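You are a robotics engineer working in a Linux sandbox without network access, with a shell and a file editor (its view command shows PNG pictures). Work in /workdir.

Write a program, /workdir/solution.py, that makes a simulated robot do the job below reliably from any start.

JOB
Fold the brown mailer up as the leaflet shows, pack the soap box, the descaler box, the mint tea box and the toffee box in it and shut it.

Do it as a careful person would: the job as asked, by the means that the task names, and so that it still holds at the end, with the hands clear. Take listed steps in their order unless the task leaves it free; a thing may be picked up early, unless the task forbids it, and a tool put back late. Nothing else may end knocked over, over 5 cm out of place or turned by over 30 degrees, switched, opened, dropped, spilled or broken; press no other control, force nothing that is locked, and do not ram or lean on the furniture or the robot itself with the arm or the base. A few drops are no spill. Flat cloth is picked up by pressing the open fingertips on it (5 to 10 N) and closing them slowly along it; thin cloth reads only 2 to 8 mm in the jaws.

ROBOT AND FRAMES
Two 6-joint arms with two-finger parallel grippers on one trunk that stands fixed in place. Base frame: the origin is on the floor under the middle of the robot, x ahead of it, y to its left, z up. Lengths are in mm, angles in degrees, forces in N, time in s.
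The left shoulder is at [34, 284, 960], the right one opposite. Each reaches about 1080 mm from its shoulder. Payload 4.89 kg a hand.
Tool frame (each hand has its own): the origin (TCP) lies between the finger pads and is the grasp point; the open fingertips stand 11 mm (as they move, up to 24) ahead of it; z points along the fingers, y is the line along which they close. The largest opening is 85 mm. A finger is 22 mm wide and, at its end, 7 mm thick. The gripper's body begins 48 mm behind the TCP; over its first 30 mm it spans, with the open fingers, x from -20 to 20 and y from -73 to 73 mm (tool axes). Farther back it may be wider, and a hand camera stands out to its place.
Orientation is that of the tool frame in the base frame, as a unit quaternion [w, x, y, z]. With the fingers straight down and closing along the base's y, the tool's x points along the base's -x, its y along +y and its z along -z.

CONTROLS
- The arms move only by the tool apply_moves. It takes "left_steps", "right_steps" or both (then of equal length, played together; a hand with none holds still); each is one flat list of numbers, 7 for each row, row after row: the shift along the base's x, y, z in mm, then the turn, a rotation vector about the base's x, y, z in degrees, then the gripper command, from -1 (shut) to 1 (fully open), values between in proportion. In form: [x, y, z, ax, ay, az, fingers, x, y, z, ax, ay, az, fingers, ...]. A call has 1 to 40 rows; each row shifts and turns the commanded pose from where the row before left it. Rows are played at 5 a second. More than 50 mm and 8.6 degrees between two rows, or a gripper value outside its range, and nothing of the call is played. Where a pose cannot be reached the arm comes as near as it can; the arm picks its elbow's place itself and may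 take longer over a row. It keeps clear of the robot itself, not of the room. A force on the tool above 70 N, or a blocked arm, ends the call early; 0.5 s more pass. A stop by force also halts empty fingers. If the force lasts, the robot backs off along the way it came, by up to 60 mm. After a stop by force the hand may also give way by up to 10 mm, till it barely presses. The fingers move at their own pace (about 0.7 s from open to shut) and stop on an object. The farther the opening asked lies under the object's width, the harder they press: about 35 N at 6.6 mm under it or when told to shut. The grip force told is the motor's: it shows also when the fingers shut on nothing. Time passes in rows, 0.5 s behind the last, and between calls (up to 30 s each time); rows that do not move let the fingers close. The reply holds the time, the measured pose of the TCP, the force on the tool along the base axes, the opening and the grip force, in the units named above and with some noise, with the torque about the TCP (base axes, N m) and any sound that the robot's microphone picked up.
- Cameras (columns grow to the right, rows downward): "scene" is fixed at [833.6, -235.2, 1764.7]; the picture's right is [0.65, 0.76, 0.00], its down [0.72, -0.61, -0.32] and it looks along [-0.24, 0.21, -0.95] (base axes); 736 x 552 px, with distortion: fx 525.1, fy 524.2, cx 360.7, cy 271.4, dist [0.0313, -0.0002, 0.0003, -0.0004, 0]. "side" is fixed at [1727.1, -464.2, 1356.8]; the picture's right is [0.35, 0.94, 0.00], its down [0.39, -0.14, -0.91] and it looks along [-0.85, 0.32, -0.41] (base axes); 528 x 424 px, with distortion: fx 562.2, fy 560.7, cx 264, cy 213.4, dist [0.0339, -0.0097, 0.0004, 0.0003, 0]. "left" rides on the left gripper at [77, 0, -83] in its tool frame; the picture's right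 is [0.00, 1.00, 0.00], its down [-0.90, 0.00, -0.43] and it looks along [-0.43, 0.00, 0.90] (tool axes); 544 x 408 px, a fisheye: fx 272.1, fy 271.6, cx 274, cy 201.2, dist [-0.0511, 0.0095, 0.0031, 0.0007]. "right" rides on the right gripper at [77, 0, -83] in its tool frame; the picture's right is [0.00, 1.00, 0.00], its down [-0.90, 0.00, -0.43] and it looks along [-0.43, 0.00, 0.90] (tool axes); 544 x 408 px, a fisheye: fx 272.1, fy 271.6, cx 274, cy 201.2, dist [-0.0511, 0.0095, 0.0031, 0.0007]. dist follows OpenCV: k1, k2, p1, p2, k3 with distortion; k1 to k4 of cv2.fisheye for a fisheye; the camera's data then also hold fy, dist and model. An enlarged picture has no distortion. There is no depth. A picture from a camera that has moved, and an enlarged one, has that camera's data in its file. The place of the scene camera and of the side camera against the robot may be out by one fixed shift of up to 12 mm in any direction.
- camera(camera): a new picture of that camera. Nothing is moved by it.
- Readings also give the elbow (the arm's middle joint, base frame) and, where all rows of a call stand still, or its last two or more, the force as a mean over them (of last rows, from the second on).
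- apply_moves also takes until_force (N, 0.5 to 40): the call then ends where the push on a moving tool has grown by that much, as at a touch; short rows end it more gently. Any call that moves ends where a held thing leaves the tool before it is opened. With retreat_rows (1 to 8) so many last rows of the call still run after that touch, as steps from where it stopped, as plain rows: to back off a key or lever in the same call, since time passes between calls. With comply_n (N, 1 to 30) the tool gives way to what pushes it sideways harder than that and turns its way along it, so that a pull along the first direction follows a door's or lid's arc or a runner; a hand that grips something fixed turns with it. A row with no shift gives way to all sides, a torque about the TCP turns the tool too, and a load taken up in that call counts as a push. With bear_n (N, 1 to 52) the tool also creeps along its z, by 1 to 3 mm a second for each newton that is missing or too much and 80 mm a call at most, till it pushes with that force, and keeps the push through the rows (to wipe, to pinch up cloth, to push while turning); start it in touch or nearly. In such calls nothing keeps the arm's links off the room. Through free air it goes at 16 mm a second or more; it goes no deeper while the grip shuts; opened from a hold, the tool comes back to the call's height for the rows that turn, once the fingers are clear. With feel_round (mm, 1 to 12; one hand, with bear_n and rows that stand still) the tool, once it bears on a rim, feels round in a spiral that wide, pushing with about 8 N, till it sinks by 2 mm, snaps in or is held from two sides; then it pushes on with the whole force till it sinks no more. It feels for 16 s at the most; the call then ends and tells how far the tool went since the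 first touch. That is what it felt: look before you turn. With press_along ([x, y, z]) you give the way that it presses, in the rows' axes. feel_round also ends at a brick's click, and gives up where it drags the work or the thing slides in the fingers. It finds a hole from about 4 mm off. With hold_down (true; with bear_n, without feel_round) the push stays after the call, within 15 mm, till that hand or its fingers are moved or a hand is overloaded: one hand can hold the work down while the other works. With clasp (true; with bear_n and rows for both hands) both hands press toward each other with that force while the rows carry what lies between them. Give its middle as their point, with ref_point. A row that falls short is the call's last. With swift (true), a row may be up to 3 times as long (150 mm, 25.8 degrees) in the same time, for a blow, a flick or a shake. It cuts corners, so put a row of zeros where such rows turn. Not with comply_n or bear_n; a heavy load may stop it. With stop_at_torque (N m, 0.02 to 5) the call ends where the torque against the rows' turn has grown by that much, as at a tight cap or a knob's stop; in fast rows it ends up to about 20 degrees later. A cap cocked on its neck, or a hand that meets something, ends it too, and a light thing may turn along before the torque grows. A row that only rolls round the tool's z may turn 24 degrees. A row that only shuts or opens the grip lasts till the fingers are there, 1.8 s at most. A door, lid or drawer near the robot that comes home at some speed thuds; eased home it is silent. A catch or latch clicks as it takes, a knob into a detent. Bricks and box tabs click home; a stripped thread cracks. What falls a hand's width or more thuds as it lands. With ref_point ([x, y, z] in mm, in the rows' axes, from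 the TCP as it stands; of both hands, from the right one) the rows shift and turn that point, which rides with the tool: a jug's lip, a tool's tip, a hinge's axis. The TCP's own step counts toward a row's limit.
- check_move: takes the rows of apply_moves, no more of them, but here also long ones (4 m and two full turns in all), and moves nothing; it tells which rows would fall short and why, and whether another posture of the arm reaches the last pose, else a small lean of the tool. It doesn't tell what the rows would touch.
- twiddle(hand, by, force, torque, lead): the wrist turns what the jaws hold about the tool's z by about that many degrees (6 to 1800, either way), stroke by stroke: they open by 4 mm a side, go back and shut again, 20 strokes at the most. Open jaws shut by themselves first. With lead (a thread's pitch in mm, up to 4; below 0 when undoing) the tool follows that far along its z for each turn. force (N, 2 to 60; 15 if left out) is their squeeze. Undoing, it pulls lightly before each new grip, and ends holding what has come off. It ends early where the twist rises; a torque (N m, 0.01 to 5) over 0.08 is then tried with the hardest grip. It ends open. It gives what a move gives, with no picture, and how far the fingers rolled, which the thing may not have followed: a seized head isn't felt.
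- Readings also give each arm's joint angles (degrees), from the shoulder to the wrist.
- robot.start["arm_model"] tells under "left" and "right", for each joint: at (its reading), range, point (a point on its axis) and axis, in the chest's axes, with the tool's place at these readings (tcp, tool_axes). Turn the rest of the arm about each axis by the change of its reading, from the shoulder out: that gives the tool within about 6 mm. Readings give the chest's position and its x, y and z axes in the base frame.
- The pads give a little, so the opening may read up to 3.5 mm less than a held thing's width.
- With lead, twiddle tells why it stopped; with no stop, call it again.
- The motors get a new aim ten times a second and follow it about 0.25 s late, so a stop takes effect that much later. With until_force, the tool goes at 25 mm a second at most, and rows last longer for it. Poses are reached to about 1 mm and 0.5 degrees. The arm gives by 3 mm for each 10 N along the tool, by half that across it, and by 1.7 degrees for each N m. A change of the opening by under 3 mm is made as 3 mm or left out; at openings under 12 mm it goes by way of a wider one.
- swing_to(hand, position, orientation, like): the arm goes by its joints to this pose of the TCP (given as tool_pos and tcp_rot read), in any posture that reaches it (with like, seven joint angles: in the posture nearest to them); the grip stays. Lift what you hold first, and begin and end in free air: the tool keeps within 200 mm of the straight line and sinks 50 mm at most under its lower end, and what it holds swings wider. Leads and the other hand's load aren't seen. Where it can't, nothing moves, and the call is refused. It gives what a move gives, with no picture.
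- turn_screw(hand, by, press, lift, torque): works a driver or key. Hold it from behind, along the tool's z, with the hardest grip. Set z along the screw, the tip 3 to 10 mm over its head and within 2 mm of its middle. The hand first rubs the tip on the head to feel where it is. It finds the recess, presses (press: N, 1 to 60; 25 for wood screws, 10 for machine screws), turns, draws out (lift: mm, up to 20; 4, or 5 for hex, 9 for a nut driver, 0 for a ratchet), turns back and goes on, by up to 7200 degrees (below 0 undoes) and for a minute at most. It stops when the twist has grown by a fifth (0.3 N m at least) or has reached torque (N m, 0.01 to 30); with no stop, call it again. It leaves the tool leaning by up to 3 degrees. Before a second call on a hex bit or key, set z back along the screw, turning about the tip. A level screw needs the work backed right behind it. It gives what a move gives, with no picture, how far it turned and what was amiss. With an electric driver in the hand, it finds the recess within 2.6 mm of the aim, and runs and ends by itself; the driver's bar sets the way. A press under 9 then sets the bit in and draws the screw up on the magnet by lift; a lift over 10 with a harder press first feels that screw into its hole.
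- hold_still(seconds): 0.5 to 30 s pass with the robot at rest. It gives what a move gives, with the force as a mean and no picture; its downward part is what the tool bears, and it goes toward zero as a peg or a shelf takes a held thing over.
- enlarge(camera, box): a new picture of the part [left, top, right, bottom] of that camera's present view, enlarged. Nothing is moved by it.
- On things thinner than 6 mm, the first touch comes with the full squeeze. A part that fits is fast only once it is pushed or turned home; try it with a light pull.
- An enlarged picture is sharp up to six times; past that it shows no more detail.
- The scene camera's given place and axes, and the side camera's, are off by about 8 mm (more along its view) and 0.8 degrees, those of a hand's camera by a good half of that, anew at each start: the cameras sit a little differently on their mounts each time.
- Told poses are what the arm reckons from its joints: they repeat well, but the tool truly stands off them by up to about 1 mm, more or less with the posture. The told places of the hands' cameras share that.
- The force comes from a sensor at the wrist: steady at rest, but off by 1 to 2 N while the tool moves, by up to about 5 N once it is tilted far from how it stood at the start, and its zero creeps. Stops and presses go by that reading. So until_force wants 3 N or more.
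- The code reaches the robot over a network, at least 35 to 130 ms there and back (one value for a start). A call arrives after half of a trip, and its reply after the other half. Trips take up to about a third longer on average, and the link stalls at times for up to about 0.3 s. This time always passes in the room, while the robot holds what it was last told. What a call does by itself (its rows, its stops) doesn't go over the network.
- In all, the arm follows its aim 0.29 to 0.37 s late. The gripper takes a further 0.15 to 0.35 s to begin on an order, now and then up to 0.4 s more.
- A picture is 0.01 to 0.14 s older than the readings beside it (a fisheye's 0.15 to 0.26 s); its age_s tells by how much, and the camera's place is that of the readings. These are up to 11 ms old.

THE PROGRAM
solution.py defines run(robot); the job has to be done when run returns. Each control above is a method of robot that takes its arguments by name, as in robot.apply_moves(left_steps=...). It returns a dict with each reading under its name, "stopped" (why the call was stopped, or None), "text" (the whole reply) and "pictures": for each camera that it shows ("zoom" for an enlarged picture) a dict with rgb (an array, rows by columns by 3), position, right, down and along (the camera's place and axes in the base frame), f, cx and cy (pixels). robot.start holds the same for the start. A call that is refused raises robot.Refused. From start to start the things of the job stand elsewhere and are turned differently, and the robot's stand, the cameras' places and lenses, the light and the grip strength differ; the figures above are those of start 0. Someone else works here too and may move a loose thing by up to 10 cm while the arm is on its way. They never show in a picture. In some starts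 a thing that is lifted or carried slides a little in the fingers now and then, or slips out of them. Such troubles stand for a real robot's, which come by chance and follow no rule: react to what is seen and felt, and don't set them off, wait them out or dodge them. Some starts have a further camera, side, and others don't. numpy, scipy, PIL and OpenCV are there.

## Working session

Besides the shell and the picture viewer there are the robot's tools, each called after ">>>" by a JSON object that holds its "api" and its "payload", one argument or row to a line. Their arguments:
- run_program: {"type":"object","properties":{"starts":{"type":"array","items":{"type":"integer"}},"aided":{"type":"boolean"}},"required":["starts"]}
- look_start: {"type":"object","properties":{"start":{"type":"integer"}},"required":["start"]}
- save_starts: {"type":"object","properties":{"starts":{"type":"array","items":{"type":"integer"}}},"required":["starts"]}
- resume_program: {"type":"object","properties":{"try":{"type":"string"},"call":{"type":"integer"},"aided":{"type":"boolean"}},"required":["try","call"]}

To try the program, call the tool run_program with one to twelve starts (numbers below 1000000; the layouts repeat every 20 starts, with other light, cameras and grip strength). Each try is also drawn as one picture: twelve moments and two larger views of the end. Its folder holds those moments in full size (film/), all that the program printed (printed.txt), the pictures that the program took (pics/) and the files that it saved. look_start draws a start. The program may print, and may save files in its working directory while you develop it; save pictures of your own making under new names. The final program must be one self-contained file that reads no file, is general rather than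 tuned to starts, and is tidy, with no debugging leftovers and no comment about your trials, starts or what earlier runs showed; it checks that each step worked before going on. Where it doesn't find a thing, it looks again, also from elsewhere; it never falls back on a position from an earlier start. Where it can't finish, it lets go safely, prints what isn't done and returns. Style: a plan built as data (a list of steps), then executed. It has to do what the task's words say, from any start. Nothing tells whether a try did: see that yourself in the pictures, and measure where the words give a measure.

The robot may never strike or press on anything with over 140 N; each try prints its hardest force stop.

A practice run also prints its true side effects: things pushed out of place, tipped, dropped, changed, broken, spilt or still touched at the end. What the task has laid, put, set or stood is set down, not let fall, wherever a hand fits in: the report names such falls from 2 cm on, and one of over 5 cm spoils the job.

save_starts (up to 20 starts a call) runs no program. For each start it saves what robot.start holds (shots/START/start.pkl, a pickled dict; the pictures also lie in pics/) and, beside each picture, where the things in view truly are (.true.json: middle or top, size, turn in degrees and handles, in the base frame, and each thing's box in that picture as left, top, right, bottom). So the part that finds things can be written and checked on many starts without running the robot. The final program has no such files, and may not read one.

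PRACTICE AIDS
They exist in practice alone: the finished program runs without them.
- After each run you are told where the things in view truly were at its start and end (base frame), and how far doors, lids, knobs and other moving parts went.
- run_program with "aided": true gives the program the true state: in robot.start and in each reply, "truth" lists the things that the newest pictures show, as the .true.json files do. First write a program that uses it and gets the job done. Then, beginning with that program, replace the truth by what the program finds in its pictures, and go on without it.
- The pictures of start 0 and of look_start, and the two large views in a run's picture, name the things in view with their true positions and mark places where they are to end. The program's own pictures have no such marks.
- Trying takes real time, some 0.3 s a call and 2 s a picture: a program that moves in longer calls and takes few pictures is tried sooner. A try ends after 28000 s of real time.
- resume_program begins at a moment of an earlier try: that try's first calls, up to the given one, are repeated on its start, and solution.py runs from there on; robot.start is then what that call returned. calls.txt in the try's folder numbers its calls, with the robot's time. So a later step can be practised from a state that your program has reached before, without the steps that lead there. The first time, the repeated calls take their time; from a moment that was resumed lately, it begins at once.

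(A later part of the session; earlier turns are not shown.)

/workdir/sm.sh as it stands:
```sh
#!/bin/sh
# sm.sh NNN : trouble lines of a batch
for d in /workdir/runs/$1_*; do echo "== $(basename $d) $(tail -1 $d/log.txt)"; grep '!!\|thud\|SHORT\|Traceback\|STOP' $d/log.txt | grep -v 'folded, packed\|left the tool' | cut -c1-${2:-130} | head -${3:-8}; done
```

>>> {"api": "run_program", "payload": {
  "starts": [41,42,43,45,48,49,50,54,55,56,58,59],
  "aided": true
}}

```text
start 41: the program ran to its end; ended at 1048 s after 563 calls; force stops 0; side effects: none; picture: runs/036_start41/film.png
truly, at the start (base frame, mm): brown mailer middle [681.0, -97.0, 741.0], turned 35.0 degrees; soap box middle [330.0, -59.0, 749.0], turned -22.0 degrees; brown mailer inside top [679.0, -93.0, 743.0], turned 35.0 degrees; descaler box middle [420.0, 142.0, 748.0], turned -25.0 degrees; mint tea box middle [997.0, -136.0, 749.0], turned -43.0 degrees; toffee box middle [808.0, 192.0, 748.0], turned -21.0 degrees; leaflet middle [582.0, 346.0, 873.0], turned 1.0 degrees; brown mailer tuck flap middle [530.0, 117.0, 741.0], turned to -0.0 degrees (shut 90.0, open 0.0); brown mailer lid middle [579.0, 48.0, 741.0], turned to -0.0 degrees (shut 90.0, open 0.0); brown mailer right lid wing middle [668.0, 112.0, 741.0], turned to 0.0 degrees (shut 90.0, open 0.0); brown mailer left lid wing middle [489.0, -14.0, 741.0], turned to 0.0 degrees (shut 90.0, open 0.0); brown mailer left front ear middle [634.0, -239.0, 741.0], turned to -0.0 degrees (shut 90.0, open 0.0); brown mailer back wall middle [630.0, -23.0, 741.0], turned to -0.0 degrees (shut 90.0, open 0.0); brown mailer right back ear middle [729.0, 45.0, 741.0], turned to 0.0 degrees (shut 90.0, open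 0.0); brown mailer front wall middle [733.0, -169.0, 741.0], turned to 0.0 degrees (shut 90.0, open 0.0); brown mailer left wall top middle [549.0, -191.0, 741.0], turned to 0.0 degrees (shut 90.0, open 0.0)
truly, at the end (base frame, mm): brown mailer middle [597.0, -136.0, 741.0], turned -92.0 degrees; soap box middle [631.0, -90.0, 752.0], turned 89.0 degrees; brown mailer inside top [601.0, -136.0, 743.0], turned -92.0 degrees; descaler box middle [625.0, -178.0, 751.0], turned -91.0 degrees; mint tea box middle [574.0, -89.0, 752.0], turned -92.0 degrees; toffee box middle [575.0, -178.0, 751.0], turned 89.0 degrees; leaflet middle [582.0, 346.0, 873.0], turned 1.0 degrees
truly, parts that move: brown mailer tuck flap turns from 90 (shut) to 0 (open) degrees: -0 at the start, -0 to 116.3 on the way, 88.8 at the end; brown mailer lid turns from 90 (shut) to 0 (open) degrees: -0 at the start, -35.3 to 90.8 on the way, 90.8 at the end; brown mailer right lid wing turns from 90 (shut) to 0 (open) degrees: 0 at the start, 0 to 158.6 on the way, 93.6 at the end; brown mailer left lid wing turns from 90 (shut) to 0 (open) degrees: 0 at the start, 0 to 159.6 on the way, 94.3 at the end; brown mailer left front ear turns from 90 (shut) to 0 (open) degrees: -0 at the start, -20.1 to 151.7 on the way, 89.5 at the end; brown mailer back wall turns from 90 (shut) to 0 (open) degrees: -0 at the start, -0 to 145 on the way, 90.3 at the end; brown mailer right back ear turns from 90 (shut) to 0 (open) degrees: 0 at the start, -20 to 149.6 on the way, 89.5 at the end; brown mailer front wall turns from 90 (shut) to 0 (open) degrees: 0 at the start, 0 to 143.6 on the way, 89.2 at the end
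Trying to put the mint tea box ready: no room to put the box
Trying to put the toffee box ready: a hand could not reach its place
The right hand could not be drawn back: a hand could not reach its place
Trying to put the toffee box ready: the toffee box is not to be seen as expected
The mailer is folded, packed and shut.

start 42: the program ran to its end; ended at 844 s after 493 calls; force stops 0; side effects: none; picture: runs/036_start42/film.png
truly, at the start (base frame, mm): brown mailer middle [677.0, -83.0, 741.0], turned -25.0 degrees; soap box middle [389.0, -51.0, 749.0], turned -74.0 degrees; brown mailer inside top [679.0, -79.0, 743.0], turned -25.0 degrees; descaler box middle [517.0, 174.0, 748.0], turned 91.0 degrees; mint tea box middle [931.0, 152.0, 749.0], turned 114.0 degrees; toffee box middle [1010.0, -46.0, 748.0], turned -139.0 degrees; brown mailer left front ear middle [530.0, -111.0, 741.0], turned to -0.0 degrees (shut 90.0, open 0.0); leaflet middle [613.0, 376.0, 873.0], turned 6.0 degrees; brown mailer front wall middle [639.0, -163.0, 741.0], turned to 0.0 degrees (shut 90.0, open 0.0); brown mailer left lid wing middle [654.0, 125.0, 741.0], turned to 0.0 degrees (shut 90.0, open 0.0); brown mailer left outer wall middle [560.0, -28.0, 741.0], turned to -0.0 degrees (shut 90.0, open 0.0); brown mailer left back ear middle [605.0, 49.0, 741.0], turned to 0.0 degrees (shut 90.0, open 0.0); brown mailer left wall top middle [530.0, -13.0, 741.0], turned to 0.0 degrees (shut 90.0, open 0.0); brown mailer left inner wall middle [499.0, 1.0, 741.0], turned to 0.0 degrees (shut 90.0, open 0.0); brown mailer right front ear middle [749.0, -214.0, 741.0], turned to -0.0 degrees (shut 90.0, open 0.0); brown mailer lid middle [753.0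, 78.0, 741.0], turned to -0.0 degrees (shut 90.0, open 0.0)
truly, at the end (base frame, mm): brown mailer middle [596.0, -84.0, 741.0], turned -90.0 degrees; soap box middle [626.0, -38.0, 752.0], turned -91.0 degrees; brown mailer inside top [600.0, -84.0, 743.0], turned -90.0 degrees; descaler box middle [625.0, -126.0, 751.0], turned -90.0 degrees; mint tea box middle [573.0, -38.0, 752.0], turned 90.0 degrees; toffee box middle [574.0, -127.0, 751.0], turned -90.0 degrees; leaflet middle [613.0, 376.0, 873.0], turned 6.0 degrees
truly, parts that move: brown mailer left front ear turns from 90 (shut) to 0 (open) degrees: -0 at the start, -21 to 155.5 on the way, 89.5 at the end; brown mailer front wall turns from 90 (shut) to 0 (open) degrees: 0 at the start, 0 to 143.9 on the way, 89.2 at the end; brown mailer left lid wing turns from 90 (shut) to 0 (open) degrees: 0 at the start, 0 to 159.7 on the way, 94.5 at the end; brown mailer left outer wall turns from 90 (shut) to 0 (open) degrees: -0 at the start, -0.3 to 90.4 on the way, 89.6 at the end; brown mailer left back ear turns from 90 (shut) to 0 (open) degrees: 0 at the start, -23.3 to 147.1 on the way, 89.6 at the end; brown mailer left wall top turns from 90 (shut) to 0 (open) degrees: 0 at the start, -0.9 to 93.9 on the way, 92.2 at the end; brown mailer left inner wall turns from 90 (shut) to 0 (open) degrees: 0 at the start, -0.1 to 109.5 on the way, 87.1 at the end; brown mailer right front ear turns from 90 (shut) to 0 (open) degrees: -0 at the start, -21 to 152 on the way, 89.5 at the end
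The mailer is folded, packed and shut.

start 43: the program ran to its end; ended at 340 s after 187 calls; force stops 0; side effects: none; picture: runs/036_start43/film.png
truly, at the start (base frame, mm): brown mailer middle [595.0, -172.0, 741.0], turned -37.0 degrees; soap box middle [335.0, -166.0, 749.0], turned 28.0 degrees; brown mailer inside top [597.0, -169.0, 743.0], turned -37.0 degrees; descaler box middle [294.0, -24.0, 748.0], turned 70.0 degrees; mint tea box middle [878.0, -154.0, 749.0], turned 161.0 degrees; toffee box middle [941.0, -1.0, 748.0], turned 81.0 degrees; leaflet middle [631.0, 262.0, 873.0], turned 9.0 degrees; brown mailer left lid wing middle [614.0, 36.0, 741.0], turned to 0.0 degrees (shut 90.0, open 0.0); brown mailer left back ear middle [551.0, -29.0, 741.0], turned to 0.0 degrees (shut 90.0, open 0.0); brown mailer left inner wall middle [438.0, -55.0, 741.0], turned to 0.0 degrees (shut 90.0, open 0.0); brown mailer left wall top middle [464.0, -75.0, 741.0], turned to 0.0 degrees (shut 90.0, open 0.0); brown mailer tuck flap middle [751.0, 38.0, 741.0], turned to -0.0 degrees (shut 90.0, open 0.0); brown mailer lid middle [701.0, -30.0, 741.0], turned to -0.0 degrees (shut 90.0, open 0.0); brown mailer left outer wall middle [492.0, -95.0, 741.0], turned to -0.0 degrees (shut 90.0, open 0.0); brown mailer back wall middle [649.0, -100.0, 741.0], turned to -0.0 degrees (shut 90.0, open 0.0); brown mailer right front ear middle [640.0, -315.0, 741.0], turned to -0.0 degrees (shut 90.0, open 0.0)
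truly, at the end (base frame, mm): brown mailer middle [604.0, -258.0, 768.0], turned -89.0 degrees; soap box middle [335.0, -166.0, 749.0], turned 28.0 degrees; brown mailer inside top [609.0, -258.0, 768.0], turned -89.0 degrees; descaler box middle [294.0, -24.0, 748.0], turned 70.0 degrees; mint tea box middle [341.0, 80.0, 749.0], turned 161.0 degrees; toffee box middle [263.0, 167.0, 748.0], turned 64.0 degrees; brown mailer right front ear middle [561.0, -380.0, 823.0], turned to -7.5 degrees (shut 90.0, open 0.0); brown mailer right inner wall middle [607.0, -454.0, 768.0], turned to -0.0 degrees (shut 90.0, open 0.0); brown mailer right wall top middle [607.0, -421.0, 768.0], turned to -0.0 degrees (shut 90.0, open 0.0); brown mailer front wall middle [563.0, -259.0, 823.0], turned to 84.4 degrees (shut 90.0, open 0.0); brown mailer right outer wall middle [606.0, -387.0, 768.0], turned to -0.0 degrees (shut 90.0, open 0.0)
truly, parts that move: brown mailer left lid wing turns from 90 (shut) to 0 (open) degrees: 0 at the start, 0 to 0.2 on the way, 0.2 at the end; brown mailer left back ear turns from 90 (shut) to 0 (open) degrees: 0 at the start, 0 to 0.2 on the way, 0.2 at the end; brown mailer left inner wall turns from 90 (shut) to 0 (open) degrees: 0 at the start, 0 to 0 on the way, 0 at the end; brown mailer left wall top turns from 90 (shut) to 0 (open) degrees: 0 at the start, 0 to 0 on the way, 0 at the end; brown mailer tuck flap turns from 90 (shut) to 0 (open) degrees: -0 at the start, -0 to 0.1 on the way, 0.1 at the end; brown mailer lid turns from 90 (shut) to 0 (open) degrees: -0 at the start, -0 to 11.1 on the way, 0.1 at the end; brown mailer left outer wall turns from 90 (shut) to 0 (open) degrees: -0 at the start, -0 to 0.1 on the way, 0.1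 at the end; brown mailer back wall turns from 90 (shut) to 0 (open) degrees: -0 at the start, -0 to 61.9 on the way, 26.8 at the end
Trying to fold the back wall up: the mailer is not to be seen as expected
Trying to fold the back wall up: the mailer is not to be seen as expected
Trying to fold the back wall up: the mailer is not to be seen as expected
Trying to fold the back wall up: the mailer is not to be seen as expected
Not done: fold the back wall up; fold the left ears in; fold the right ears in; fold the right outer wall up; fold the left outer wall up; roll the left inner wall over and lock it; roll the right inner wall over and lock it; pack the soap box; pack the descaler box; pack the mint tea box; pack the toffee box; bend the lid's right wing; bend the lid's left wing; bend the tuck flap; shut the lid; draw the hands back

start 45: the program ran to its end; ended at 618 s after 335 calls; force stops 0; side effects: none; picture: runs/036_start45/film.png
truly, at the start (base frame, mm): brown mailer middle [666.0, -83.0, 741.0], turned 7.0 degrees; soap box middle [470.0, 39.0, 749.0], turned -59.0 degrees; brown mailer inside top [666.0, -79.0, 743.0], turned 7.0 degrees; descaler box middle [369.0, -123.0, 748.0], turned 152.0 degrees; mint tea box middle [991.0, -144.0, 749.0], turned -117.0 degrees; toffee box middle [963.0, -20.0, 748.0], turned -101.0 degrees; brown mailer left lid wing middle [537.0, 82.0, 741.0], turned to 0.0 degrees (shut 90.0, open 0.0); brown mailer tuck flap middle [637.0, 177.0, 741.0], turned to -0.0 degrees (shut 90.0, open 0.0); brown mailer lid middle [646.0, 94.0, 741.0], turned to -0.0 degrees (shut 90.0, open 0.0); brown mailer left back ear middle [536.0, -9.0, 741.0], turned to 0.0 degrees (shut 90.0, open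 0.0); brown mailer back wall middle [656.0, 6.0, 741.0], turned to -0.0 degrees (shut 90.0, open 0.0); leaflet middle [710.0, 330.0, 873.0], turned -3.0 degrees; brown mailer right lid wing middle [755.0, 107.0, 741.0], turned to 0.0 degrees (shut 90.0, open 0.0); brown mailer left outer wall middle [538.0, -97.0, 741.0], turned to -0.0 degrees (shut 90.0, open 0.0); brown mailer left wall top middle [504.0, -101.0, 741.0], turned to 0.0 degrees (shut 90.0, open 0.0); brown mailer left inner wall middle [471.0, -105.0, 741.0], turned to 0.0 degrees (shut 90.0, open 0.0)
truly, at the end (base frame, mm): brown mailer middle [595.0, -207.0, 741.0], turned -91.0 degrees; soap box middle [401.0, 60.0, 749.0], turned -59.0 degrees; brown mailer inside top [599.0, -207.0, 743.0], turned -91.0 degrees; descaler box middle [281.0, -120.0, 748.0], turned 152.0 degrees; mint tea box middle [380.0, 182.0, 749.0], turned -117.0 degrees; toffee box middle [307.0, 7.0, 748.0], turned -133.0 degrees; brown mailer right inner wall middle [593.0, -373.0, 813.0], turned to 1.3 degrees (shut 90.0, open 0.0); brown mailer right wall top middle [593.0, -351.0, 788.0], turned to 1.3 degrees (shut 90.0, open 0.0); brown mailer right front ear middle [559.0, -304.0, 772.0], turned to 85.0 degrees (shut 90.0, open 0.0)
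truly, parts that move: brown mailer left lid wing turns from 90 (shut) to 0 (open) degrees: 0 at the start, 0 to 0.9 on the way, 0.8 at the end; brown mailer tuck flap turns from 90 (shut) to 0 (open) degrees: -0 at the start, -0 to -0 on the way, 0 at the end; brown mailer lid turns from 90 (shut) to 0 (open) degrees: -0 at the start, -0 to 10.7 on the way, 0.6 at the end; brown mailer left back ear turns from 90 (shut) to 0 (open) degrees: 0 at the start, -21.1 to 149.3 on the way, 84 at the end; brown mailer back wall turns from 90 (shut) to 0 (open) degrees: -0 at the start, -0 to 145.4 on the way, 76.4 at the end; brown mailer right lid wing turns from 90 (shut) to 0 (open) degrees: 0 at the start, 0 to 0.2 on the way, 0.2 at the end; brown mailer left outer wall turns from 90 (shut) to 0 (open) degrees: -0 at the start, -0.4 to 88.4 on the way, 46.1 at the end; brown mailer left wall top turns from 90 (shut) to 0 (open) degrees: 0 at the start, -0.8 to 11 on the way, 1.3 at the end
Trying to put the toffee box ready: no room to put the box
Trying to fold the right ears in: the mailer is not to be seen as expected
Trying to fold the left outer wall up: the mailer is not to be seen as expected
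Trying to fold the left outer wall up: there is no room for the arms
Trying to fold the left outer wall up: there is no room for the arms
Trying to fold the left outer wall up: there is no room for the arms
Not done: fold the left outer wall up; roll the left inner wall over and lock it; roll the right inner wall over and lock it; pack the soap box; pack the descaler box; pack the mint tea box; pack the toffee box; bend the lid's right wing; bend the lid's left wing; bend the tuck flap; shut the lid; draw the hands back

start 48: the program ran to its end; ended at 365 s after 200 calls; force stops 0; side effects: none; picture: runs/036_start48/film.png
truly, at the start (base frame, mm): brown mailer middle [600.0, -48.0, 741.0], turned 0.0 degrees; soap box middle [348.0, 99.0, 749.0], turned 169.0 degrees; brown mailer inside top [600.0, -44.0, 743.0], turned 0.0 degrees; descaler box middle [375.0, -150.0, 748.0], turned -174.0 degrees; mint tea box middle [787.0, 141.0, 749.0], turned 79.0 degrees; toffee box middle [959.0, -9.0, 748.0], turned -88.0 degrees; brown mailer left front ear middle [478.0, -135.0, 741.0], turned to -0.0 degrees (shut 90.0, open 0.0); brown mailer front wall middle [599.0, -137.0, 741.0], turned to 0.0 degrees (shut 90.0, open 0.0); leaflet middle [644.0, 370.0, 873.0], turned -4.0 degrees; brown mailer left outer wall middle [471.0, -47.0, 741.0], turned to -0.0 degrees (shut 90.0, open 0.0); brown mailer left wall top middle [437.0, -47.0, 741.0], turned to 0.0 degrees (shut 90.0, open 0.0); brown mailer left inner wall middle [404.0, -47.0, 741.0], turned to 0.0 degrees (shut 90.0, open 0.0); brown mailer tuck flap middle [601.0, 214.0, 741.0], turned to -0.0 degrees (shut 90.0, open 0.0); brown mailer left lid wing middle [491.0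, 131.0, 741.0], turned to 0.0 degrees (shut 90.0, open 0.0); brown mailer right front ear middle [721.0, -136.0, 741.0], turned to -0.0 degrees (shut 90.0, open 0.0); brown mailer lid middle [601.0, 130.0, 741.0], turned to -0.0 degrees (shut 90.0, open 0.0)
truly, at the end (base frame, mm): brown mailer middle [603.0, -158.0, 768.0], turned -89.0 degrees; soap box middle [348.0, 99.0, 749.0], turned 169.0 degrees; brown mailer inside top [608.0, -158.0, 768.0], turned -89.0 degrees; descaler box middle [300.0, -140.0, 748.0], turned -174.0 degrees; mint tea box middle [320.0, 242.0, 749.0], turned 79.0 degrees; toffee box middle [279.0, 1.0, 748.0], turned -47.0 degrees; brown mailer right front ear middle [560.0, -279.0, 823.0], turned to -8.0 degrees (shut 90.0, open 0.0); leaflet middle [644.0, 370.0, 873.0], turned -4.0 degrees; brown mailer right inner wall middle [606.0, -354.0, 767.0], turned to 0.0 degrees (shut 90.0, open 0.0)
truly, parts that move: brown mailer left front ear turns from 90 (shut) to 0 (open) degrees: -0 at the start, -20.7 to -0 on the way, -8 at the end; brown mailer front wall turns from 90 (shut) to 0 (open) degrees: 0 at the start, 0 to 143.8 on the way, 84.6 at the end; brown mailer left outer wall turns from 90 (shut) to 0 (open) degrees: -0 at the start, -0 to 0.2 on the way, 0.2 at the end; brown mailer left wall top turns from 90 (shut) to 0 (open) degrees: 0 at the start, 0 to 0 on the way, -0 at the end; brown mailer left inner wall turns from 90 (shut) to 0 (open) degrees: 0 at the start, 0 to 0 on the way, -0 at the end; brown mailer tuck flap turns from 90 (shut) to 0 (open) degrees: -0 at the start, -0 to 0.1 on the way, 0.1 at the end; brown mailer left lid wing turns from 90 (shut) to 0 (open) degrees: 0 at the start, 0 to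 0.2 on the way, 0.2 at the end; brown mailer right front ear turns from 90 (shut) to 0 (open) degrees: -0 at the start, -20.7 to -0 on the way, -8 at the end
Trying to fold the back wall up: the mailer is not to be seen as expected
Trying to fold the back wall up: the mailer is not to be seen as expected
Trying to fold the back wall up: the mailer is not to be seen as expected
Trying to fold the back wall up: the mailer is not to be seen as expected
Not done: fold the back wall up; fold the left ears in; fold the right ears in; fold the right outer wall up; fold the left outer wall up; roll the left inner wall over and lock it; roll the right inner wall over and lock it; pack the soap box; pack the descaler box; pack the mint tea box; pack the toffee box; bend the lid's right wing; bend the lid's left wing; bend the tuck flap; shut the lid; draw the hands back

start 49: the program ran to its end; ended at 789 s after 441 calls; force stops 0; side effects: none; picture: runs/036_start49/film.png
truly, at the start (base frame, mm): brown mailer middle [675.0, -66.0, 741.0], turned -20.0 degrees; soap box middle [447.0, -163.0, 749.0], turned 67.0 degrees; brown mailer inside top [677.0, -62.0, 743.0], turned -20.0 degrees; descaler box middle [363.0, 83.0, 748.0], turned -143.0 degrees; mint tea box middle [1002.0, -89.0, 749.0], turned -147.0 degrees; toffee box middle [996.0, 62.0, 748.0], turned -132.0 degrees; leaflet middle [686.0, 348.0, 873.0], turned 0.0 degrees; brown mailer left lid wing middle [635.0, 140.0, 741.0], turned to 0.0 degrees (shut 90.0, open 0.0); brown mailer tuck flap middle [766.0, 180.0, 741.0], turned to -0.0 degrees (shut 90.0, open 0.0); brown mailer lid middle [737.0, 101.0, 741.0], turned to -0.0 degrees (shut 90.0, open 0.0); brown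 mailer left back ear middle [592.0, 59.0, 741.0], turned to 0.0 degrees (shut 90.0, open 0.0); brown mailer back wall middle [707.0, 18.0, 741.0], turned to -0.0 degrees (shut 90.0, open 0.0); brown mailer front wall middle [644.0, -149.0, 741.0], turned to 0.0 degrees (shut 90.0, open 0.0); brown mailer left front ear middle [531.0, -106.0, 741.0], turned to -0.0 degrees (shut 90.0, open 0.0); brown mailer right lid wing middle [840.0, 64.0, 741.0], turned to 0.0 degrees (shut 90.0, open 0.0); brown mailer left outer wall middle [554.0, -21.0, 741.0], turned to -0.0 degrees (shut 90.0, open 0.0)
truly, at the end (base frame, mm): brown mailer middle [600.0, -124.0, 741.0], turned -92.0 degrees; soap box middle [631.0, -78.0, 752.0], turned -92.0 degrees; brown mailer inside top [604.0, -125.0, 743.0], turned -92.0 degrees; descaler box middle [630.0, -167.0, 751.0], turned 88.0 degrees; mint tea box middle [577.0, -79.0, 752.0], turned 87.0 degrees; toffee box middle [579.0, -167.0, 751.0], turned 88.0 degrees
truly, parts that move: brown mailer left lid wing turns from 90 (shut) to 0 (open) degrees: 0 at the start, 0 to 1.5 on the way, 1.3 at the end; brown mailer tuck flap turns from 90 (shut) to 0 (open) degrees: -0 at the start, -0 to -0 on the way, 0 at the end; brown mailer lid turns from 90 (shut) to 0 (open) degrees: -0 at the start, -0.4 to 11.2 on the way, -0.4 at the end; brown mailer left back ear turns from 90 (shut) to 0 (open) degrees: 0 at the start, -23.2 to 148.2 on the way, 83.6 at the end; brown mailer back wall turns from 90 (shut) to 0 (open) degrees: -0 at the start, -0 to 146.1 on the way, 88.2 at the end; brown mailer front wall turns from 90 (shut) to 0 (open) degrees: 0 at the start, 0 to 144.1 on the way, 91.2 at the end; brown mailer left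 front ear turns from 90 (shut) to 0 (open) degrees: -0 at the start, -21.4 to 154 on the way, 87.2 at the end; brown mailer right lid wing turns from 90 (shut) to 0 (open) degrees: 0 at the start, 0 to 1.4 on the way, 1.3 at the end
Trying to bend the lid's right wing: the mailer is not to be seen as expected
Trying to bend the lid's right wing: the front wall is not in the jaws
Trying to bend the lid's right wing: the mailer is not to be seen as expected
Trying to bend the lid's right wing: the mailer is not to be seen as expected
Not done: bend the lid's right wing; bend the lid's left wing; bend the tuck flap; shut the lid; draw the hands back

start 50: the program ran to its end; ended at 958 s after 529 calls; force stops 0; side effects: none; picture: runs/036_start50/film.png
truly, at the start (base frame, mm): brown mailer middle [690.0, -101.0, 741.0], turned -8.0 degrees; soap box middle [282.0, -30.0, 749.0], turned 150.0 degrees; brown mailer inside top [691.0, -97.0, 743.0], turned -8.0 degrees; descaler box middle [472.0, 104.0, 748.0], turned -76.0 degrees; mint tea box middle [867.0, 147.0, 749.0], turned -116.0 degrees; toffee box middle [1005.0, 90.0, 748.0], turned 75.0 degrees; leaflet middle [571.0, 332.0, 873.0], turned 1.0 degrees; brown mailer tuck flap middle [727.0, 158.0, 741.0], turned to -0.0 degrees (shut 90.0, open 0.0); brown mailer left front ear middle [558.0, -172.0, 741.0], turned to -0.0 degrees (shut 90.0, open 0.0); brown mailer left lid wing middle [607.0, 91.0, 741.0], turned to 0.0 degrees (shut 90.0, open 0.0); brown mailer left wall top middle [529.0, -78.0, 741.0], turned to 0.0 degrees (shut 90.0, open 0.0); brown mailer left outer wall middle [562.0, -83.0, 741.0], turned to -0.0 degrees (shut 90.0, open 0.0); brown mailer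 left inner wall middle [496.0, -74.0, 741.0], turned to 0.0 degrees (shut 90.0, open 0.0); brown mailer front wall middle [678.0, -190.0, 741.0], turned to 0.0 degrees (shut 90.0, open 0.0); brown mailer lid middle [715.0, 75.0, 741.0], turned to -0.0 degrees (shut 90.0, open 0.0); brown mailer left back ear middle [583.0, 3.0, 741.0], turned to 0.0 degrees (shut 90.0, open 0.0)
truly, at the end (base frame, mm): brown mailer middle [569.0, -135.0, 741.0], turned -103.0 degrees; soap box middle [609.0, -96.0, 752.0], turned 77.0 degrees; brown mailer inside top [573.0, -136.0, 743.0], turned -103.0 degrees; descaler box middle [590.0, -183.0, 751.0], turned 77.0 degrees; mint tea box middle [558.0, -87.0, 752.0], turned 76.0 degrees; toffee box middle [540.0, -173.0, 751.0], turned 77.0 degrees; leaflet middle [571.0, 332.0, 873.0], turned 1.0 degrees
truly, parts that move: brown mailer tuck flap turns from 90 (shut) to 0 (open) degrees: -0 at the start, -0 to 115.6 on the way, 90.1 at the end; brown mailer left front ear turns from 90 (shut) to 0 (open) degrees: -0 at the start, -23.8 to 154.9 on the way, 89.5 at the end; brown mailer left lid wing turns from 90 (shut) to 0 (open) degrees: 0 at the start, 0 to 158.3 on the way, 93.8 at the end; brown mailer left wall top turns from 90 (shut) to 0 (open) degrees: 0 at the start, -0.8 to 92.8 on the way, 91.4 at the end; brown mailer left outer wall turns from 90 (shut) to 0 (open) degrees: -0 at the start, -0.4 to 90.4 on the way, 89.5 at the end; brown mailer left inner wall turns from 90 (shut) to 0 (open) degrees: 0 at the start, 0 to 109.8 on the way, 88 at the end; brown mailer front wall turns from 90 (shut) to 0 (open) degrees: 0 at the start, 0 to 144.9 on the way, 89.1 at the end; brown mailer lid turns from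 90 (shut) to 0 (open) degrees: -0 at the start, -32.5 to 89.6 on the way, 89.6 at the end
Trying to shut the lid: the lid has sprung open
The mailer is folded, packed and shut.

start 54: the program ran to its end; ended at 893 s after 498 calls; force stops 0; side effects: none; picture: runs/036_start54/film.png
truly, at the start (base frame, mm): brown mailer middle [649.0, -125.0, 741.0], turned -12.0 degrees; soap box middle [326.0, 112.0, 749.0], turned 175.0 degrees; brown mailer inside top [650.0, -121.0, 743.0], turned -12.0 degrees; descaler box middle [515.0, 134.0, 748.0], turned 95.0 degrees; mint tea box middle [979.0, -124.0, 749.0], turned 102.0 degrees; toffee box middle [940.0, 43.0, 748.0], turned 25.0 degrees; leaflet middle [581.0, 340.0, 873.0], turned 0.0 degrees; brown mailer front wall middle [630.0, -212.0, 741.0], turned to 0.0 degrees (shut 90.0, open 0.0); brown mailer tuck flap middle [704.0, 131.0, 741.0], turned to -0.0 degrees (shut 90.0, open 0.0); brown mailer left front ear middle [512.0, -186.0, 741.0], turned to -0.0 degrees (shut 90.0, open 0.0); brown mailer left lid wing middle [579.0, 72.0, 741.0], turned to 0.0 degrees (shut 90.0, open 0.0); brown mailer lid middle [686.0, 49.0, 741.0], turned to -0.0 degrees (shut 90.0, open 0.0); brown mailer right front ear middle [749.0, -236.0, 741.0], turned to -0.0 degrees (shut 90.0, open 0.0); brown mailer right lid wing middle [794.0, 27.0, 741.0], turned to 0.0 degrees (shut 90.0, open 0.0); brown mailer left outer wall middle [523.0, -98.0, 741.0], turned to -0.0 degrees (shut 90.0, open 0.0); brown mailer back wall middle [668.0, -37.0, 741.0], turned to -0.0 degrees (shut 90.0, open 0.0)
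truly, at the end (base frame, mm): brown mailer middle [596.0, -137.0, 741.0], turned -90.0 degrees; soap box middle [626.0, -93.0, 752.0], turned 90.0 degrees; brown mailer inside top [600.0, -137.0, 743.0], turned -90.0 degrees; descaler box middle [626.0, -180.0, 751.0], turned -89.0 degrees; mint tea box middle [574.0, -93.0, 752.0], turned 90.0 degrees; toffee box middle [576.0, -182.0, 751.0], turned -89.0 degrees; leaflet middle [581.0, 340.0, 873.0], turned 0.0 degrees
truly, parts that move: brown mailer front wall turns from 90 (shut) to 0 (open) degrees: 0 at the start, 0 to 144 on the way, 89.1 at the end; brown mailer tuck flap turns from 90 (shut) to 0 (open) degrees: -0 at the start, -0 to 115.9 on the way, 89.3 at the end; brown mailer left front ear turns from 90 (shut) to 0 (open) degrees: -0 at the start, -21.2 to 153.8 on the way, 89.5 at the end; brown mailer left lid wing turns from 90 (shut) to 0 (open) degrees: 0 at the start, 0 to 160 on the way, 94.7 at the end; brown mailer lid turns from 90 (shut) to 0 (open) degrees: -0 at the start, -34.1 to 90.3 on the way, 90.3 at the end; brown mailer right front ear turns from 90 (shut) to 0 (open) degrees: -0 at the start, -21.2 to 152 on the way, 89.5 at the end; brown mailer right lid wing turns from 90 (shut) to 0 (open) degrees: 0 at the start, 0 to 158.2 on the way, 93.5 at the end; brown mailer left outer wall turns from 90 (shut) to 0 (open) degrees: -0 at the start, -0.4 to 90.4 on the way, 89.6 at the end
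The mailer is folded, packed and shut.

start 55: the program ran to its end; ended at 845 s after 476 calls; force stops 1, the hardest at 70 N; side effects: none; picture: runs/036_start55/film.png
truly, at the start (base frame, mm): brown mailer middle [594.0, -103.0, 741.0], turned -8.0 degrees; soap box middle [427.0, 129.0, 749.0], turned 32.0 degrees; brown mailer inside top [595.0, -99.0, 743.0], turned -8.0 degrees; descaler box middle [278.0, -99.0, 748.0], turned 69.0 degrees; mint tea box middle [969.0, -142.0, 749.0], turned 171.0 degrees; toffee box middle [893.0, 63.0, 748.0], turned -83.0 degrees; leaflet middle [577.0, 334.0, 873.0], turned 4.0 degrees; brown mailer left lid wing middle [511.0, 90.0, 741.0], turned to 0.0 degrees (shut 90.0, open 0.0); brown mailer tuck flap middle [632.0, 156.0, 741.0], turned to -0.0 degrees (shut 90.0, open 0.0); brown mailer left front ear middle [462.0, -173.0, 741.0], turned to -0.0 degrees (shut 90.0, open 0.0); brown mailer front wall middle [582.0, -191.0, 741.0], turned to 0.0 degrees (shut 90.0, open 0.0); brown mailer lid middle [620.0, 73.0, 741.0], turned to -0.0 degrees (shut 90.0, open 0.0); brown mailer left outer wall middle [467.0, -84.0, 741.0], turned to -0.0 degrees (shut 90.0, open 0.0); brown mailer left back ear middle [487.0, 2.0, 741.0], turned to 0.0 degrees (shut 90.0, open 0.0); brown mailer left wall top middle [433.0, -79.0, 741.0], turned to 0.0 degrees (shut 90.0, open 0.0); brown mailer back wall middle [607.0, -14.0, 741.0], turned to -0.0 degrees (shut 90.0, open 0.0)
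truly, at the end (base frame, mm): brown mailer middle [595.0, -138.0, 741.0], turned -91.0 degrees; soap box middle [624.0, -91.0, 752.0], turned -91.0 degrees; brown mailer inside top [599.0, -138.0, 743.0], turned -91.0 degrees; descaler box middle [622.0, -181.0, 751.0], turned -91.0 degrees; mint tea box middle [572.0, -92.0, 752.0], turned -91.0 degrees; toffee box middle [573.0, -182.0, 751.0], turned -91.0 degrees; leaflet middle [577.0, 334.0, 873.0], turned 4.0 degrees
truly, parts that move: brown mailer left lid wing turns from 90 (shut) to 0 (open) degrees: 0 at the start, 0 to 159.9 on the way, 94.1 at the end; brown mailer tuck flap turns from 90 (shut) to 0 (open) degrees: -0 at the start, -0 to 116.5 on the way, 89.8 at the end; brown mailer left front ear turns from 90 (shut) to 0 (open) degrees: -0 at the start, -21.4 to 150.9 on the way, 89.5 at the end; brown mailer front wall turns from 90 (shut) to 0 (open) degrees: 0 at the start, 0 to 144.1 on the way, 89.1 at the end; brown mailer lid turns from 90 (shut) to 0 (open) degrees: -0 at the start, -35.3 to 89.8 on the way, 89.8 at the end; brown mailer left outer wall turns from 90 (shut) to 0 (open) degrees: -0 at the start, -0.4 to 90.4 on the way, 89.6 at the end; brown mailer left back ear turns from 90 (shut) to 0 (open) degrees: 0 at the start, -24.6 to 151.5 on the way, 89.6 at the end; brown mailer left wall top turns from 90 (shut) to 0 (open) degrees: 0 at the start, -1 to 98.1 on the way, 91.7 at the end
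Trying to feel the table's height: the arm was stopped: stopped in row 11 (right hand): the force on the tool passed its limit at 70 N (the readings are from after the stop); the commanded pose is now the measured one
The mailer is folded, packed and shut.

start 56: the program ran to its end; ended at 928 s after 500 calls; force stops 0; side effects: none; picture: runs/036_start56/film.png
truly, at the start (base frame, mm): brown mailer middle [628.0, -80.0, 741.0], turned -2.0 degrees; soap box middle [338.0, -109.0, 749.0], turned 53.0 degrees; brown mailer inside top [628.0, -76.0, 743.0], turned -2.0 degrees; descaler box middle [402.0, 107.0, 748.0], turned -167.0 degrees; mint tea box middle [937.0, -102.0, 749.0], turned -131.0 degrees; toffee box middle [902.0, 95.0, 748.0], turned 140.0 degrees; leaflet middle [682.0, 318.0, 873.0], turned -6.0 degrees; brown mailer tuck flap middle [636.0, 182.0, 741.0], turned to -0.0 degrees (shut 90.0, open 0.0); brown mailer lid middle [633.0, 98.0, 741.0], turned to -0.0 degrees (shut 90.0, open 0.0); brown mailer right lid wing middle [743.0, 95.0, 741.0], turned to 0.0 degrees (shut 90.0, open 0.0); brown mailer left lid wing middle [524.0, 102.0, 741.0], turned to 0.0 degrees (shut 90.0, open 0.0); brown mailer back wall middle [631.0, 10.0, 741.0], turned to -0.0 degrees (shut 90.0, open 0.0); brown mailer right back ear middle [752.0, 5.0, 741.0], turned to 0.0 degrees (shut 90.0, open 0.0); brown mailer front wall middle [625.0, -169.0, 741.0], turned to 0.0 degrees (shut 90.0, open 0.0); brown mailer right front ear middle [746.0, -172.0, 741.0], turned to -0.0 degrees (shut 90.0, open 0.0); brown mailer left back ear middle [509.0, 12.0, 741.0], turned to 0.0 degrees (shut 90.0, open 0.0)
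truly, at the end (base frame, mm): brown mailer middle [595.0, -136.0, 741.0], turned -91.0 degrees; soap box middle [624.0, -89.0, 752.0], turned -91.0 degrees; brown mailer inside top [599.0, -136.0, 743.0], turned -91.0 degrees; descaler box middle [622.0, -178.0, 751.0], turned 89.0 degrees; mint tea box middle [571.0, -91.0, 752.0], turned 89.0 degrees; toffee box middle [573.0, -178.0, 751.0], turned 89.0 degrees
truly, parts that move: brown mailer tuck flap turns from 90 (shut) to 0 (open) degrees: -0 at the start, -0 to 115.9 on the way, 89.5 at the end; brown mailer lid turns from 90 (shut) to 0 (open) degrees: -0 at the start, -34.7 to 90.2 on the way, 90.2 at the end; brown mailer right lid wing turns from 90 (shut) to 0 (open) degrees: 0 at the start, 0 to 158.3 on the way, 93.4 at the end; brown mailer left lid wing turns from 90 (shut) to 0 (open) degrees: 0 at the start, 0 to 158.1 on the way, 93.6 at the end; brown mailer back wall turns from 90 (shut) to 0 (open) degrees: -0 at the start, -0 to 145.8 on the way, 90.4 at the end; brown mailer right back ear turns from 90 (shut) to 0 (open) degrees: 0 at the start, -22.3 to 147.6 on the way, 89.5 at the end; brown mailer front wall turns from 90 (shut) to 0 (open) degrees: 0 at the start, 0 to 144.5 on the way, 89.2 at the end; brown mailer right front ear turns from 90 (shut) to 0 (open) degrees: -0 at the start, -22.7 to 155 on the way, 89.5 at the end
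The mailer is folded, packed and shut.

start 58: the program ran to its end; ended at 908 s after 500 calls; force stops 0; side effects: none; picture: runs/036_start58/film.png
truly, at the start (base frame, mm): brown mailer middle [655.0, -78.0, 741.0], turned -16.0 degrees; soap box middle [369.0, 144.0, 749.0], turned 40.0 degrees; brown mailer inside top [656.0, -74.0, 743.0], turned -16.0 degrees; descaler box middle [514.0, 136.0, 748.0], turned 16.0 degrees; mint tea box middle [1025.0, 155.0, 749.0], turned -50.0 degrees; toffee box middle [890.0, 20.0, 748.0], turned 53.0 degrees; leaflet middle [619.0, 365.0, 873.0], turned 6.0 degrees; brown mailer left lid wing middle [598.0, 123.0, 741.0], turned to 0.0 degrees (shut 90.0, open 0.0); brown mailer tuck flap middle [726.0, 174.0, 741.0], turned to -0.0 degrees (shut 90.0, open 0.0); brown mailer left front ear middle [515.0, -130.0, 741.0], turned to -0.0 degrees (shut 90.0, open 0.0); brown mailer left back ear middle [562.0, 40.0, 741.0], turned to 0.0 degrees (shut 90.0, open 0.0); brown mailer lid middle [703.0, 93.0, 741.0], turned to -0.0 degrees (shut 90.0, open 0.0); brown mailer front wall middle [631.0, -164.0, 741.0], turned to 0.0 degrees (shut 90.0, open 0.0); brown mailer left outer wall middle [531.0, -43.0, 741.0], turned to -0.0 degrees (shut 90.0, open 0.0); brown mailer left wall top middle [498.0, -34.0, 741.0], turned to 0.0 degrees (shut 90.0, open 0.0); brown mailer left inner wall middle [466.0, -25.0, 741.0], turned to 0.0 degrees (shut 90.0, open 0.0)
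truly, at the end (base frame, mm): brown mailer middle [573.0, -92.0, 741.0], turned -101.0 degrees; soap box middle [616.0, -52.0, 752.0], turned -104.0 degrees; brown mailer inside top [577.0, -93.0, 743.0], turned -101.0 degrees; descaler box middle [594.0, -139.0, 751.0], turned -101.0 degrees; mint tea box middle [559.0, -43.0, 752.0], turned 79.0 degrees; toffee box middle [544.0, -133.0, 751.0], turned -101.0 degrees; leaflet middle [619.0, 365.0, 873.0], turned 6.0 degrees
truly, parts that move: brown mailer left lid wing turns from 90 (shut) to 0 (open) degrees: 0 at the start, 0 to 159.2 on the way, 95 at the end; brown mailer tuck flap turns from 90 (shut) to 0 (open) degrees: -0 at the start, -0 to 115.6 on the way, 94.3 at the end; brown mailer left front ear turns from 90 (shut) to 0 (open) degrees: -0 at the start, -23.8 to 154.7 on the way, 89.5 at the end; brown mailer left back ear turns from 90 (shut) to 0 (open) degrees: 0 at the start, -23.1 to 149.2 on the way, 89.5 at the end; brown mailer lid turns from 90 (shut) to 0 (open) degrees: -0 at the start, -34.2 to 85.5 on the way, 85 at the end; brown mailer front wall turns from 90 (shut) to 0 (open) degrees: 0 at the start, 0 to 144.9 on the way, 89.4 at the end; brown mailer left outer wall turns from 90 (shut) to 0 (open) degrees: -0 at the start, -0.5 to 90.4 on the way, 89.6 at the end; brown mailer left wall top turns from 90 (shut) to 0 (open) degrees: 0 at the start, -0.8 to 93 on the way, 90.7 at the end
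The mailer is folded, packed and shut.

start 59: the program ran to its end; ended at 359 s after 200 calls; force stops 0; side effects: none; picture: runs/036_start59/film.png
truly, at the start (base frame, mm): brown mailer middle [645.0, -119.0, 741.0], turned 12.0 degrees; soap box middle [316.0, 80.0, 749.0], turned -73.0 degrees; brown mailer inside top [644.0, -115.0, 743.0], turned 12.0 degrees; descaler box middle [357.0, -54.0, 748.0], turned 99.0 degrees; mint tea box middle [950.0, -151.0, 749.0], turned -103.0 degrees; toffee box middle [827.0, 97.0, 748.0], turned -163.0 degrees; brown mailer left front ear middle [544.0, -230.0, 741.0], turned to -0.0 degrees (shut 90.0, open 0.0); leaflet middle [654.0, 291.0, 873.0], turned -1.0 degrees; brown mailer front wall middle [663.0, -207.0, 741.0], turned to 0.0 degrees (shut 90.0, open 0.0); brown mailer left outer wall middle [519.0, -146.0, 741.0], turned to -0.0 degrees (shut 90.0, open 0.0); brown mailer left wall top middle [486.0, -153.0, 741.0], turned to 0.0 degrees (shut 90.0, open 0.0); brown mailer left inner wall middle [453.0, -159.0, 741.0], turned to 0.0 degrees (shut 90.0, open 0.0); brown mailer tuck flap middle [591.0, 137.0, 741.0], turned to -0.0 degrees (shut 90.0, open 0.0); brown mailer lid middle [609.0, 54.0, 741.0], turned to -0.0 degrees (shut 90.0, open 0.0); brown mailer left lid wing middle [501.0, 33.0, 741.0], turned to 0.0 degrees (shut 90.0, open 0.0); brown mailer left back ear middle [508.0, -58.0, 741.0], turned to 0.0 degrees (shut 90.0, open 0.0)
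truly, at the end (base frame, mm): brown mailer middle [604.0, -254.0, 768.0], turned -89.0 degrees; soap box middle [316.0, 80.0, 749.0], turned -73.0 degrees; brown mailer inside top [608.0, -254.0, 768.0], turned -89.0 degrees; descaler box middle [357.0, -54.0, 748.0], turned 99.0 degrees; mint tea box middle [319.0, -240.0, 749.0], turned -112.0 degrees; toffee box middle [339.0, 200.0, 748.0], turned -123.0 degrees; brown mailer right front ear middle [560.0, -376.0, 823.0], turned to -9.0 degrees (shut 90.0, open 0.0); brown mailer right inner wall middle [607.0, -451.0, 767.0], turned to 0.0 degrees (shut 90.0, open 0.0); brown mailer right wall top middle [606.0, -417.0, 767.0], turned to 0.1 degrees (shut 90.0, open 0.0); brown mailer front wall middle [562.0, -255.0, 822.0], turned to 85.0 degrees (shut 90.0, open 0.0); brown mailer right outer wall middle [606.0, -383.0, 768.0], turned to -0.1 degrees (shut 90.0, open 0.0)
truly, parts that move: brown mailer left front ear turns from 90 (shut) to 0 (open) degrees: -0 at the start, -22.2 to -0 on the way, -9 at the end; brown mailer front wall turns from 90 (shut) to 0 (open) degrees: 0 at the start, 0 to 144.4 on the way, 85 at the end; brown mailer left outer wall turns from 90 (shut) to 0 (open) degrees: -0 at the start, -0 to 0.3 on the way, 0.2 at the end; brown mailer left wall top turns from 90 (shut) to 0 (open) degrees: 0 at the start, 0 to 0.6 on the way, 0.6 at the end; brown mailer left inner wall turns from 90 (shut) to 0 (open) degrees: 0 at the start, 0 to 0 on the way, -0 at the end; brown mailer tuck flap turns from 90 (shut) to 0 (open) degrees: -0 at the start, -0 to 0.1 on the way, 0.1 at the end; brown mailer lid turns from 90 (shut) to 0 (open) degrees: -0 at the start, -0 to 11.2 on the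 way, 0.1 at the end; brown mailer left lid wing turns from 90 (shut) to 0 (open) degrees: 0 at the start, 0 to 0.3 on the way, 0.3 at the end
Trying to fold the back wall up: the mailer has moved
Trying to fold the back wall up: the mailer is not to be seen as expected
Trying to fold the back wall up: the mailer is not to be seen as expected
Trying to fold the back wall up: the mailer is not to be seen as expected
Not done: fold the back wall up; fold the left ears in; fold the right ears in; fold the right outer wall up; fold the left outer wall up; roll the left inner wall over and lock it; roll the right inner wall over and lock it; pack the soap box; pack the descaler box; pack the mint tea box; pack the toffee box; bend the lid's right wing; bend the lid's left wing; bend the tuck flap; shut the lid; draw the hands back
```

```bash
cd /workdir; ./sm.sh $(ls runs | tail -1 | cut -c1-3)
```

```text
== 036_start41 END #563 t1048
!! Trying to put the mint tea box ready: no room to put the box
  SHORT 107 right hand out of reach, approached as far as the arm can: row 24 (row 24: the arm would meet the robot's body; short 
!! Trying to put the toffee box ready: a hand could not reach its place
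  SHORT 109 right hand out of reach, approached as far as the arm can: row 1 (row 1: the arm would meet the robot's body; short by
!! The right hand could not be drawn back: a hand could not reach its place
   #110 <heard: thud>
!! Trying to put the toffee box ready: the toffee box is not to be seen as expected
== 036_start42 END #493 t844
== 036_start43 END #187 t340
!! Trying to fold the back wall up: the mailer is not to be seen as expected
!! Trying to fold the back wall up: the mailer is not to be seen as expected
!! Trying to fold the back wall up: the mailer is not to be seen as expected
!! Trying to fold the back wall up: the mailer is not to be seen as expected
!! Not done: fold the back wall up; fold the left ears in; fold the right ears in; fold the right outer wall up; fold the left out
== 036_start45 END #335 t618
!! Trying to put the toffee box ready: no room to put the box
!! Trying to fold the right ears in: the mailer is not to be seen as expected
!! Trying to fold the left outer wall up: the mailer is not to be seen as expected
!! Trying to fold the left outer wall up: there is no room for the arms
!! Trying to fold the left outer wall up: there is no room for the arms
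!! Trying to fold the left outer wall up: there is no room for the arms
!! Not done: fold the left outer wall up; roll the left inner wall over and lock it; roll the right inner wall over and lock it; p
== 036_start48 END #200 t365
!! Trying to fold the back wall up: the mailer is not to be seen as expected
!! Trying to fold the back wall up: the mailer is not to be seen as expected
!! Trying to fold the back wall up: the mailer is not to be seen as expected
!! Trying to fold the back wall up: the mailer is not to be seen as expected
!! Not done: fold the back wall up; fold the left ears in; fold the right ears in; fold the right outer wall up; fold the left out
== 036_start49 END #441 t789
!! Trying to bend the lid's right wing: the mailer is not to be seen as expected
!! Trying to bend the lid's right wing: the front wall is not in the jaws
!! Trying to bend the lid's right wing: the mailer is not to be seen as expected
!! Trying to bend the lid's right wing: the mailer is not to be seen as expected
!! Not done: bend the lid's right wing; bend the lid's left wing; bend the tuck flap; shut the lid; draw the hands back
== 036_start50 END #529 t958
!! Trying to shut the lid: the lid has sprung open
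== 036_start54 END #498 t893
== 036_start55 END #476 t845
   #7 STOP stopped in row 11 (right hand): the force on the tool passed its limit at 70 N (the readings are from after th
!! Trying to feel the table's height: the arm was stopped: stopped in row 11 (right hand): the force on the tool passed its limit 
== 036_start56 END #500 t928
== 036_start58 END #500 t908
== 036_start59 END #200 t359
!! Trying to fold the back wall up: the mailer has moved
!! Trying to fold the back wall up: the mailer is not to be seen as expected
!! Trying to fold the back wall up: the mailer is not to be seen as expected
!! Trying to fold the back wall up: the mailer is not to be seen as expected
!! Not done: fold the back wall up; fold the left ears in; fold the right ears in; fold the right outer wall up; fold the left out
```

```bash
cd /workdir
for s in 43 48 59 42; do echo == $s; sed -n '/^9 /,$p' runs/036_start$s/log.txt | cut -c1-140 | head -$([ $s = 42 ] && echo 14 || echo 13) | tail -8; done
```

```text
== 43
   #129 mailer slr 254/267 (595 -256 -90) err(-1.1 0.6 -0.2)
   #131 feel l 8.2 open 0.0
   #136 mailer slr 161/165 (595 -256 -90) err(-1.7 1.2 -0.2)
   #143 mailer sl 232/356 (605 -262 -87) err(6.4 -4.4 1.6) tilt13 lfe=3/-7 bw=14/26 lid=-7/0 tf=-6/0
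   #143 mailer sl 232/356 (605 -262 -87) err(6.4 -4.4 1.6) tilt13 lfe=3/-7 bw=14/26 lid=-7/0 tf=-6/0
   #143 mailer sl 234/357 (605 -262 -87) err(6.4 -4.4 1.6) tilt13 lfe=3/-7 bw=14/26 lid=-7/0 tf=-6/0
!! Trying to fold the back wall up: the mailer is not to be seen as expected
9 fold the back wall up  #148 t251
== 48
   #148 mailer slr 277/278 (595 -156 -90) err(-0.2 0.6 -0.0)
   #150 feel l 7.2 open 0.0
   #155 mailer slr 166/193 (595 -157 -90) err(-0.6 1.4 0.1)
   #162 mailer sl 231/352 (605 -160 -88) err(7.1 -2.2 1.2) tilt12 lfe=0/-8 fw=96/84 bw=21/26 lid=-18/0
   #162 mailer sl 232/352 (605 -160 -88) err(7.2 -2.1 1.2) tilt12 lfe=0/-8 fw=96/84 bw=21/26 lid=-18/0
   #162 mailer sl 229/353 (605 -160 -88) err(7.1 -2.2 1.4) tilt12 lfe=0/-8 fw=96/84 bw=19/26 lid=-15/0
!! Trying to fold the back wall up: the mailer is not to be seen as expected
9 fold the back wall up  #167 t292
== 59
   #138 mailer slr 236/249 (596 -254 -90) err(-0.4 0.1 -0.0)
   #140 feel l 8.3 open 0.0
   #145 mailer slr 151/163 (596 -253 -90) err(-0.4 1.2 0.1) fw=98/85
   #152 mailer sl 259/356 (604 -259 -88) err(4.6 -5.1 0.9) tilt13 lfe=-3/-9 bw=19/26 lid=-9/0 tf=-14/0
!! Trying to fold the back wall up: the mailer has moved
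9 fold the back wall up  #157 t271
   #162 mailer slr 209/291 (617 -266 -89) err(12.9 -11.7 0.2) tilt27 lfe=-1/-9 fw=96/85 bw=62/26 lid=-12/0 tf=15/0
   #167 mailer slr 228/366 (617 -266 -89) err(13.0 -12.5 0.5) tilt27 lfe=-1/-9 bw=62/26 lid=-14/0 tf=-26/0
== 42
   #147 feel l 7.9 open 0.0
   #152 mailer slr 149/176 (594 -152 -90) err(-1.6 1.4 -0.4)
   #159 mailer sl 248/303 (596 -152 -90) err(-2.3 1.7 0.1) tilt13 fw=92/84 bw=13/26
   #161 feel l 6.2 open 84.8
   #165 mailer sl 190/194 (596 -153 -90) err(-0.9 1.3 0.3)
   #177 mailer slr 275/281 (595 -153 -90) err(-0.1 0.8 -0.1) rfe=-13/-8
   es tf 0.81/0.00 true 84.8
10 fold the left ears in  #177 t297
```

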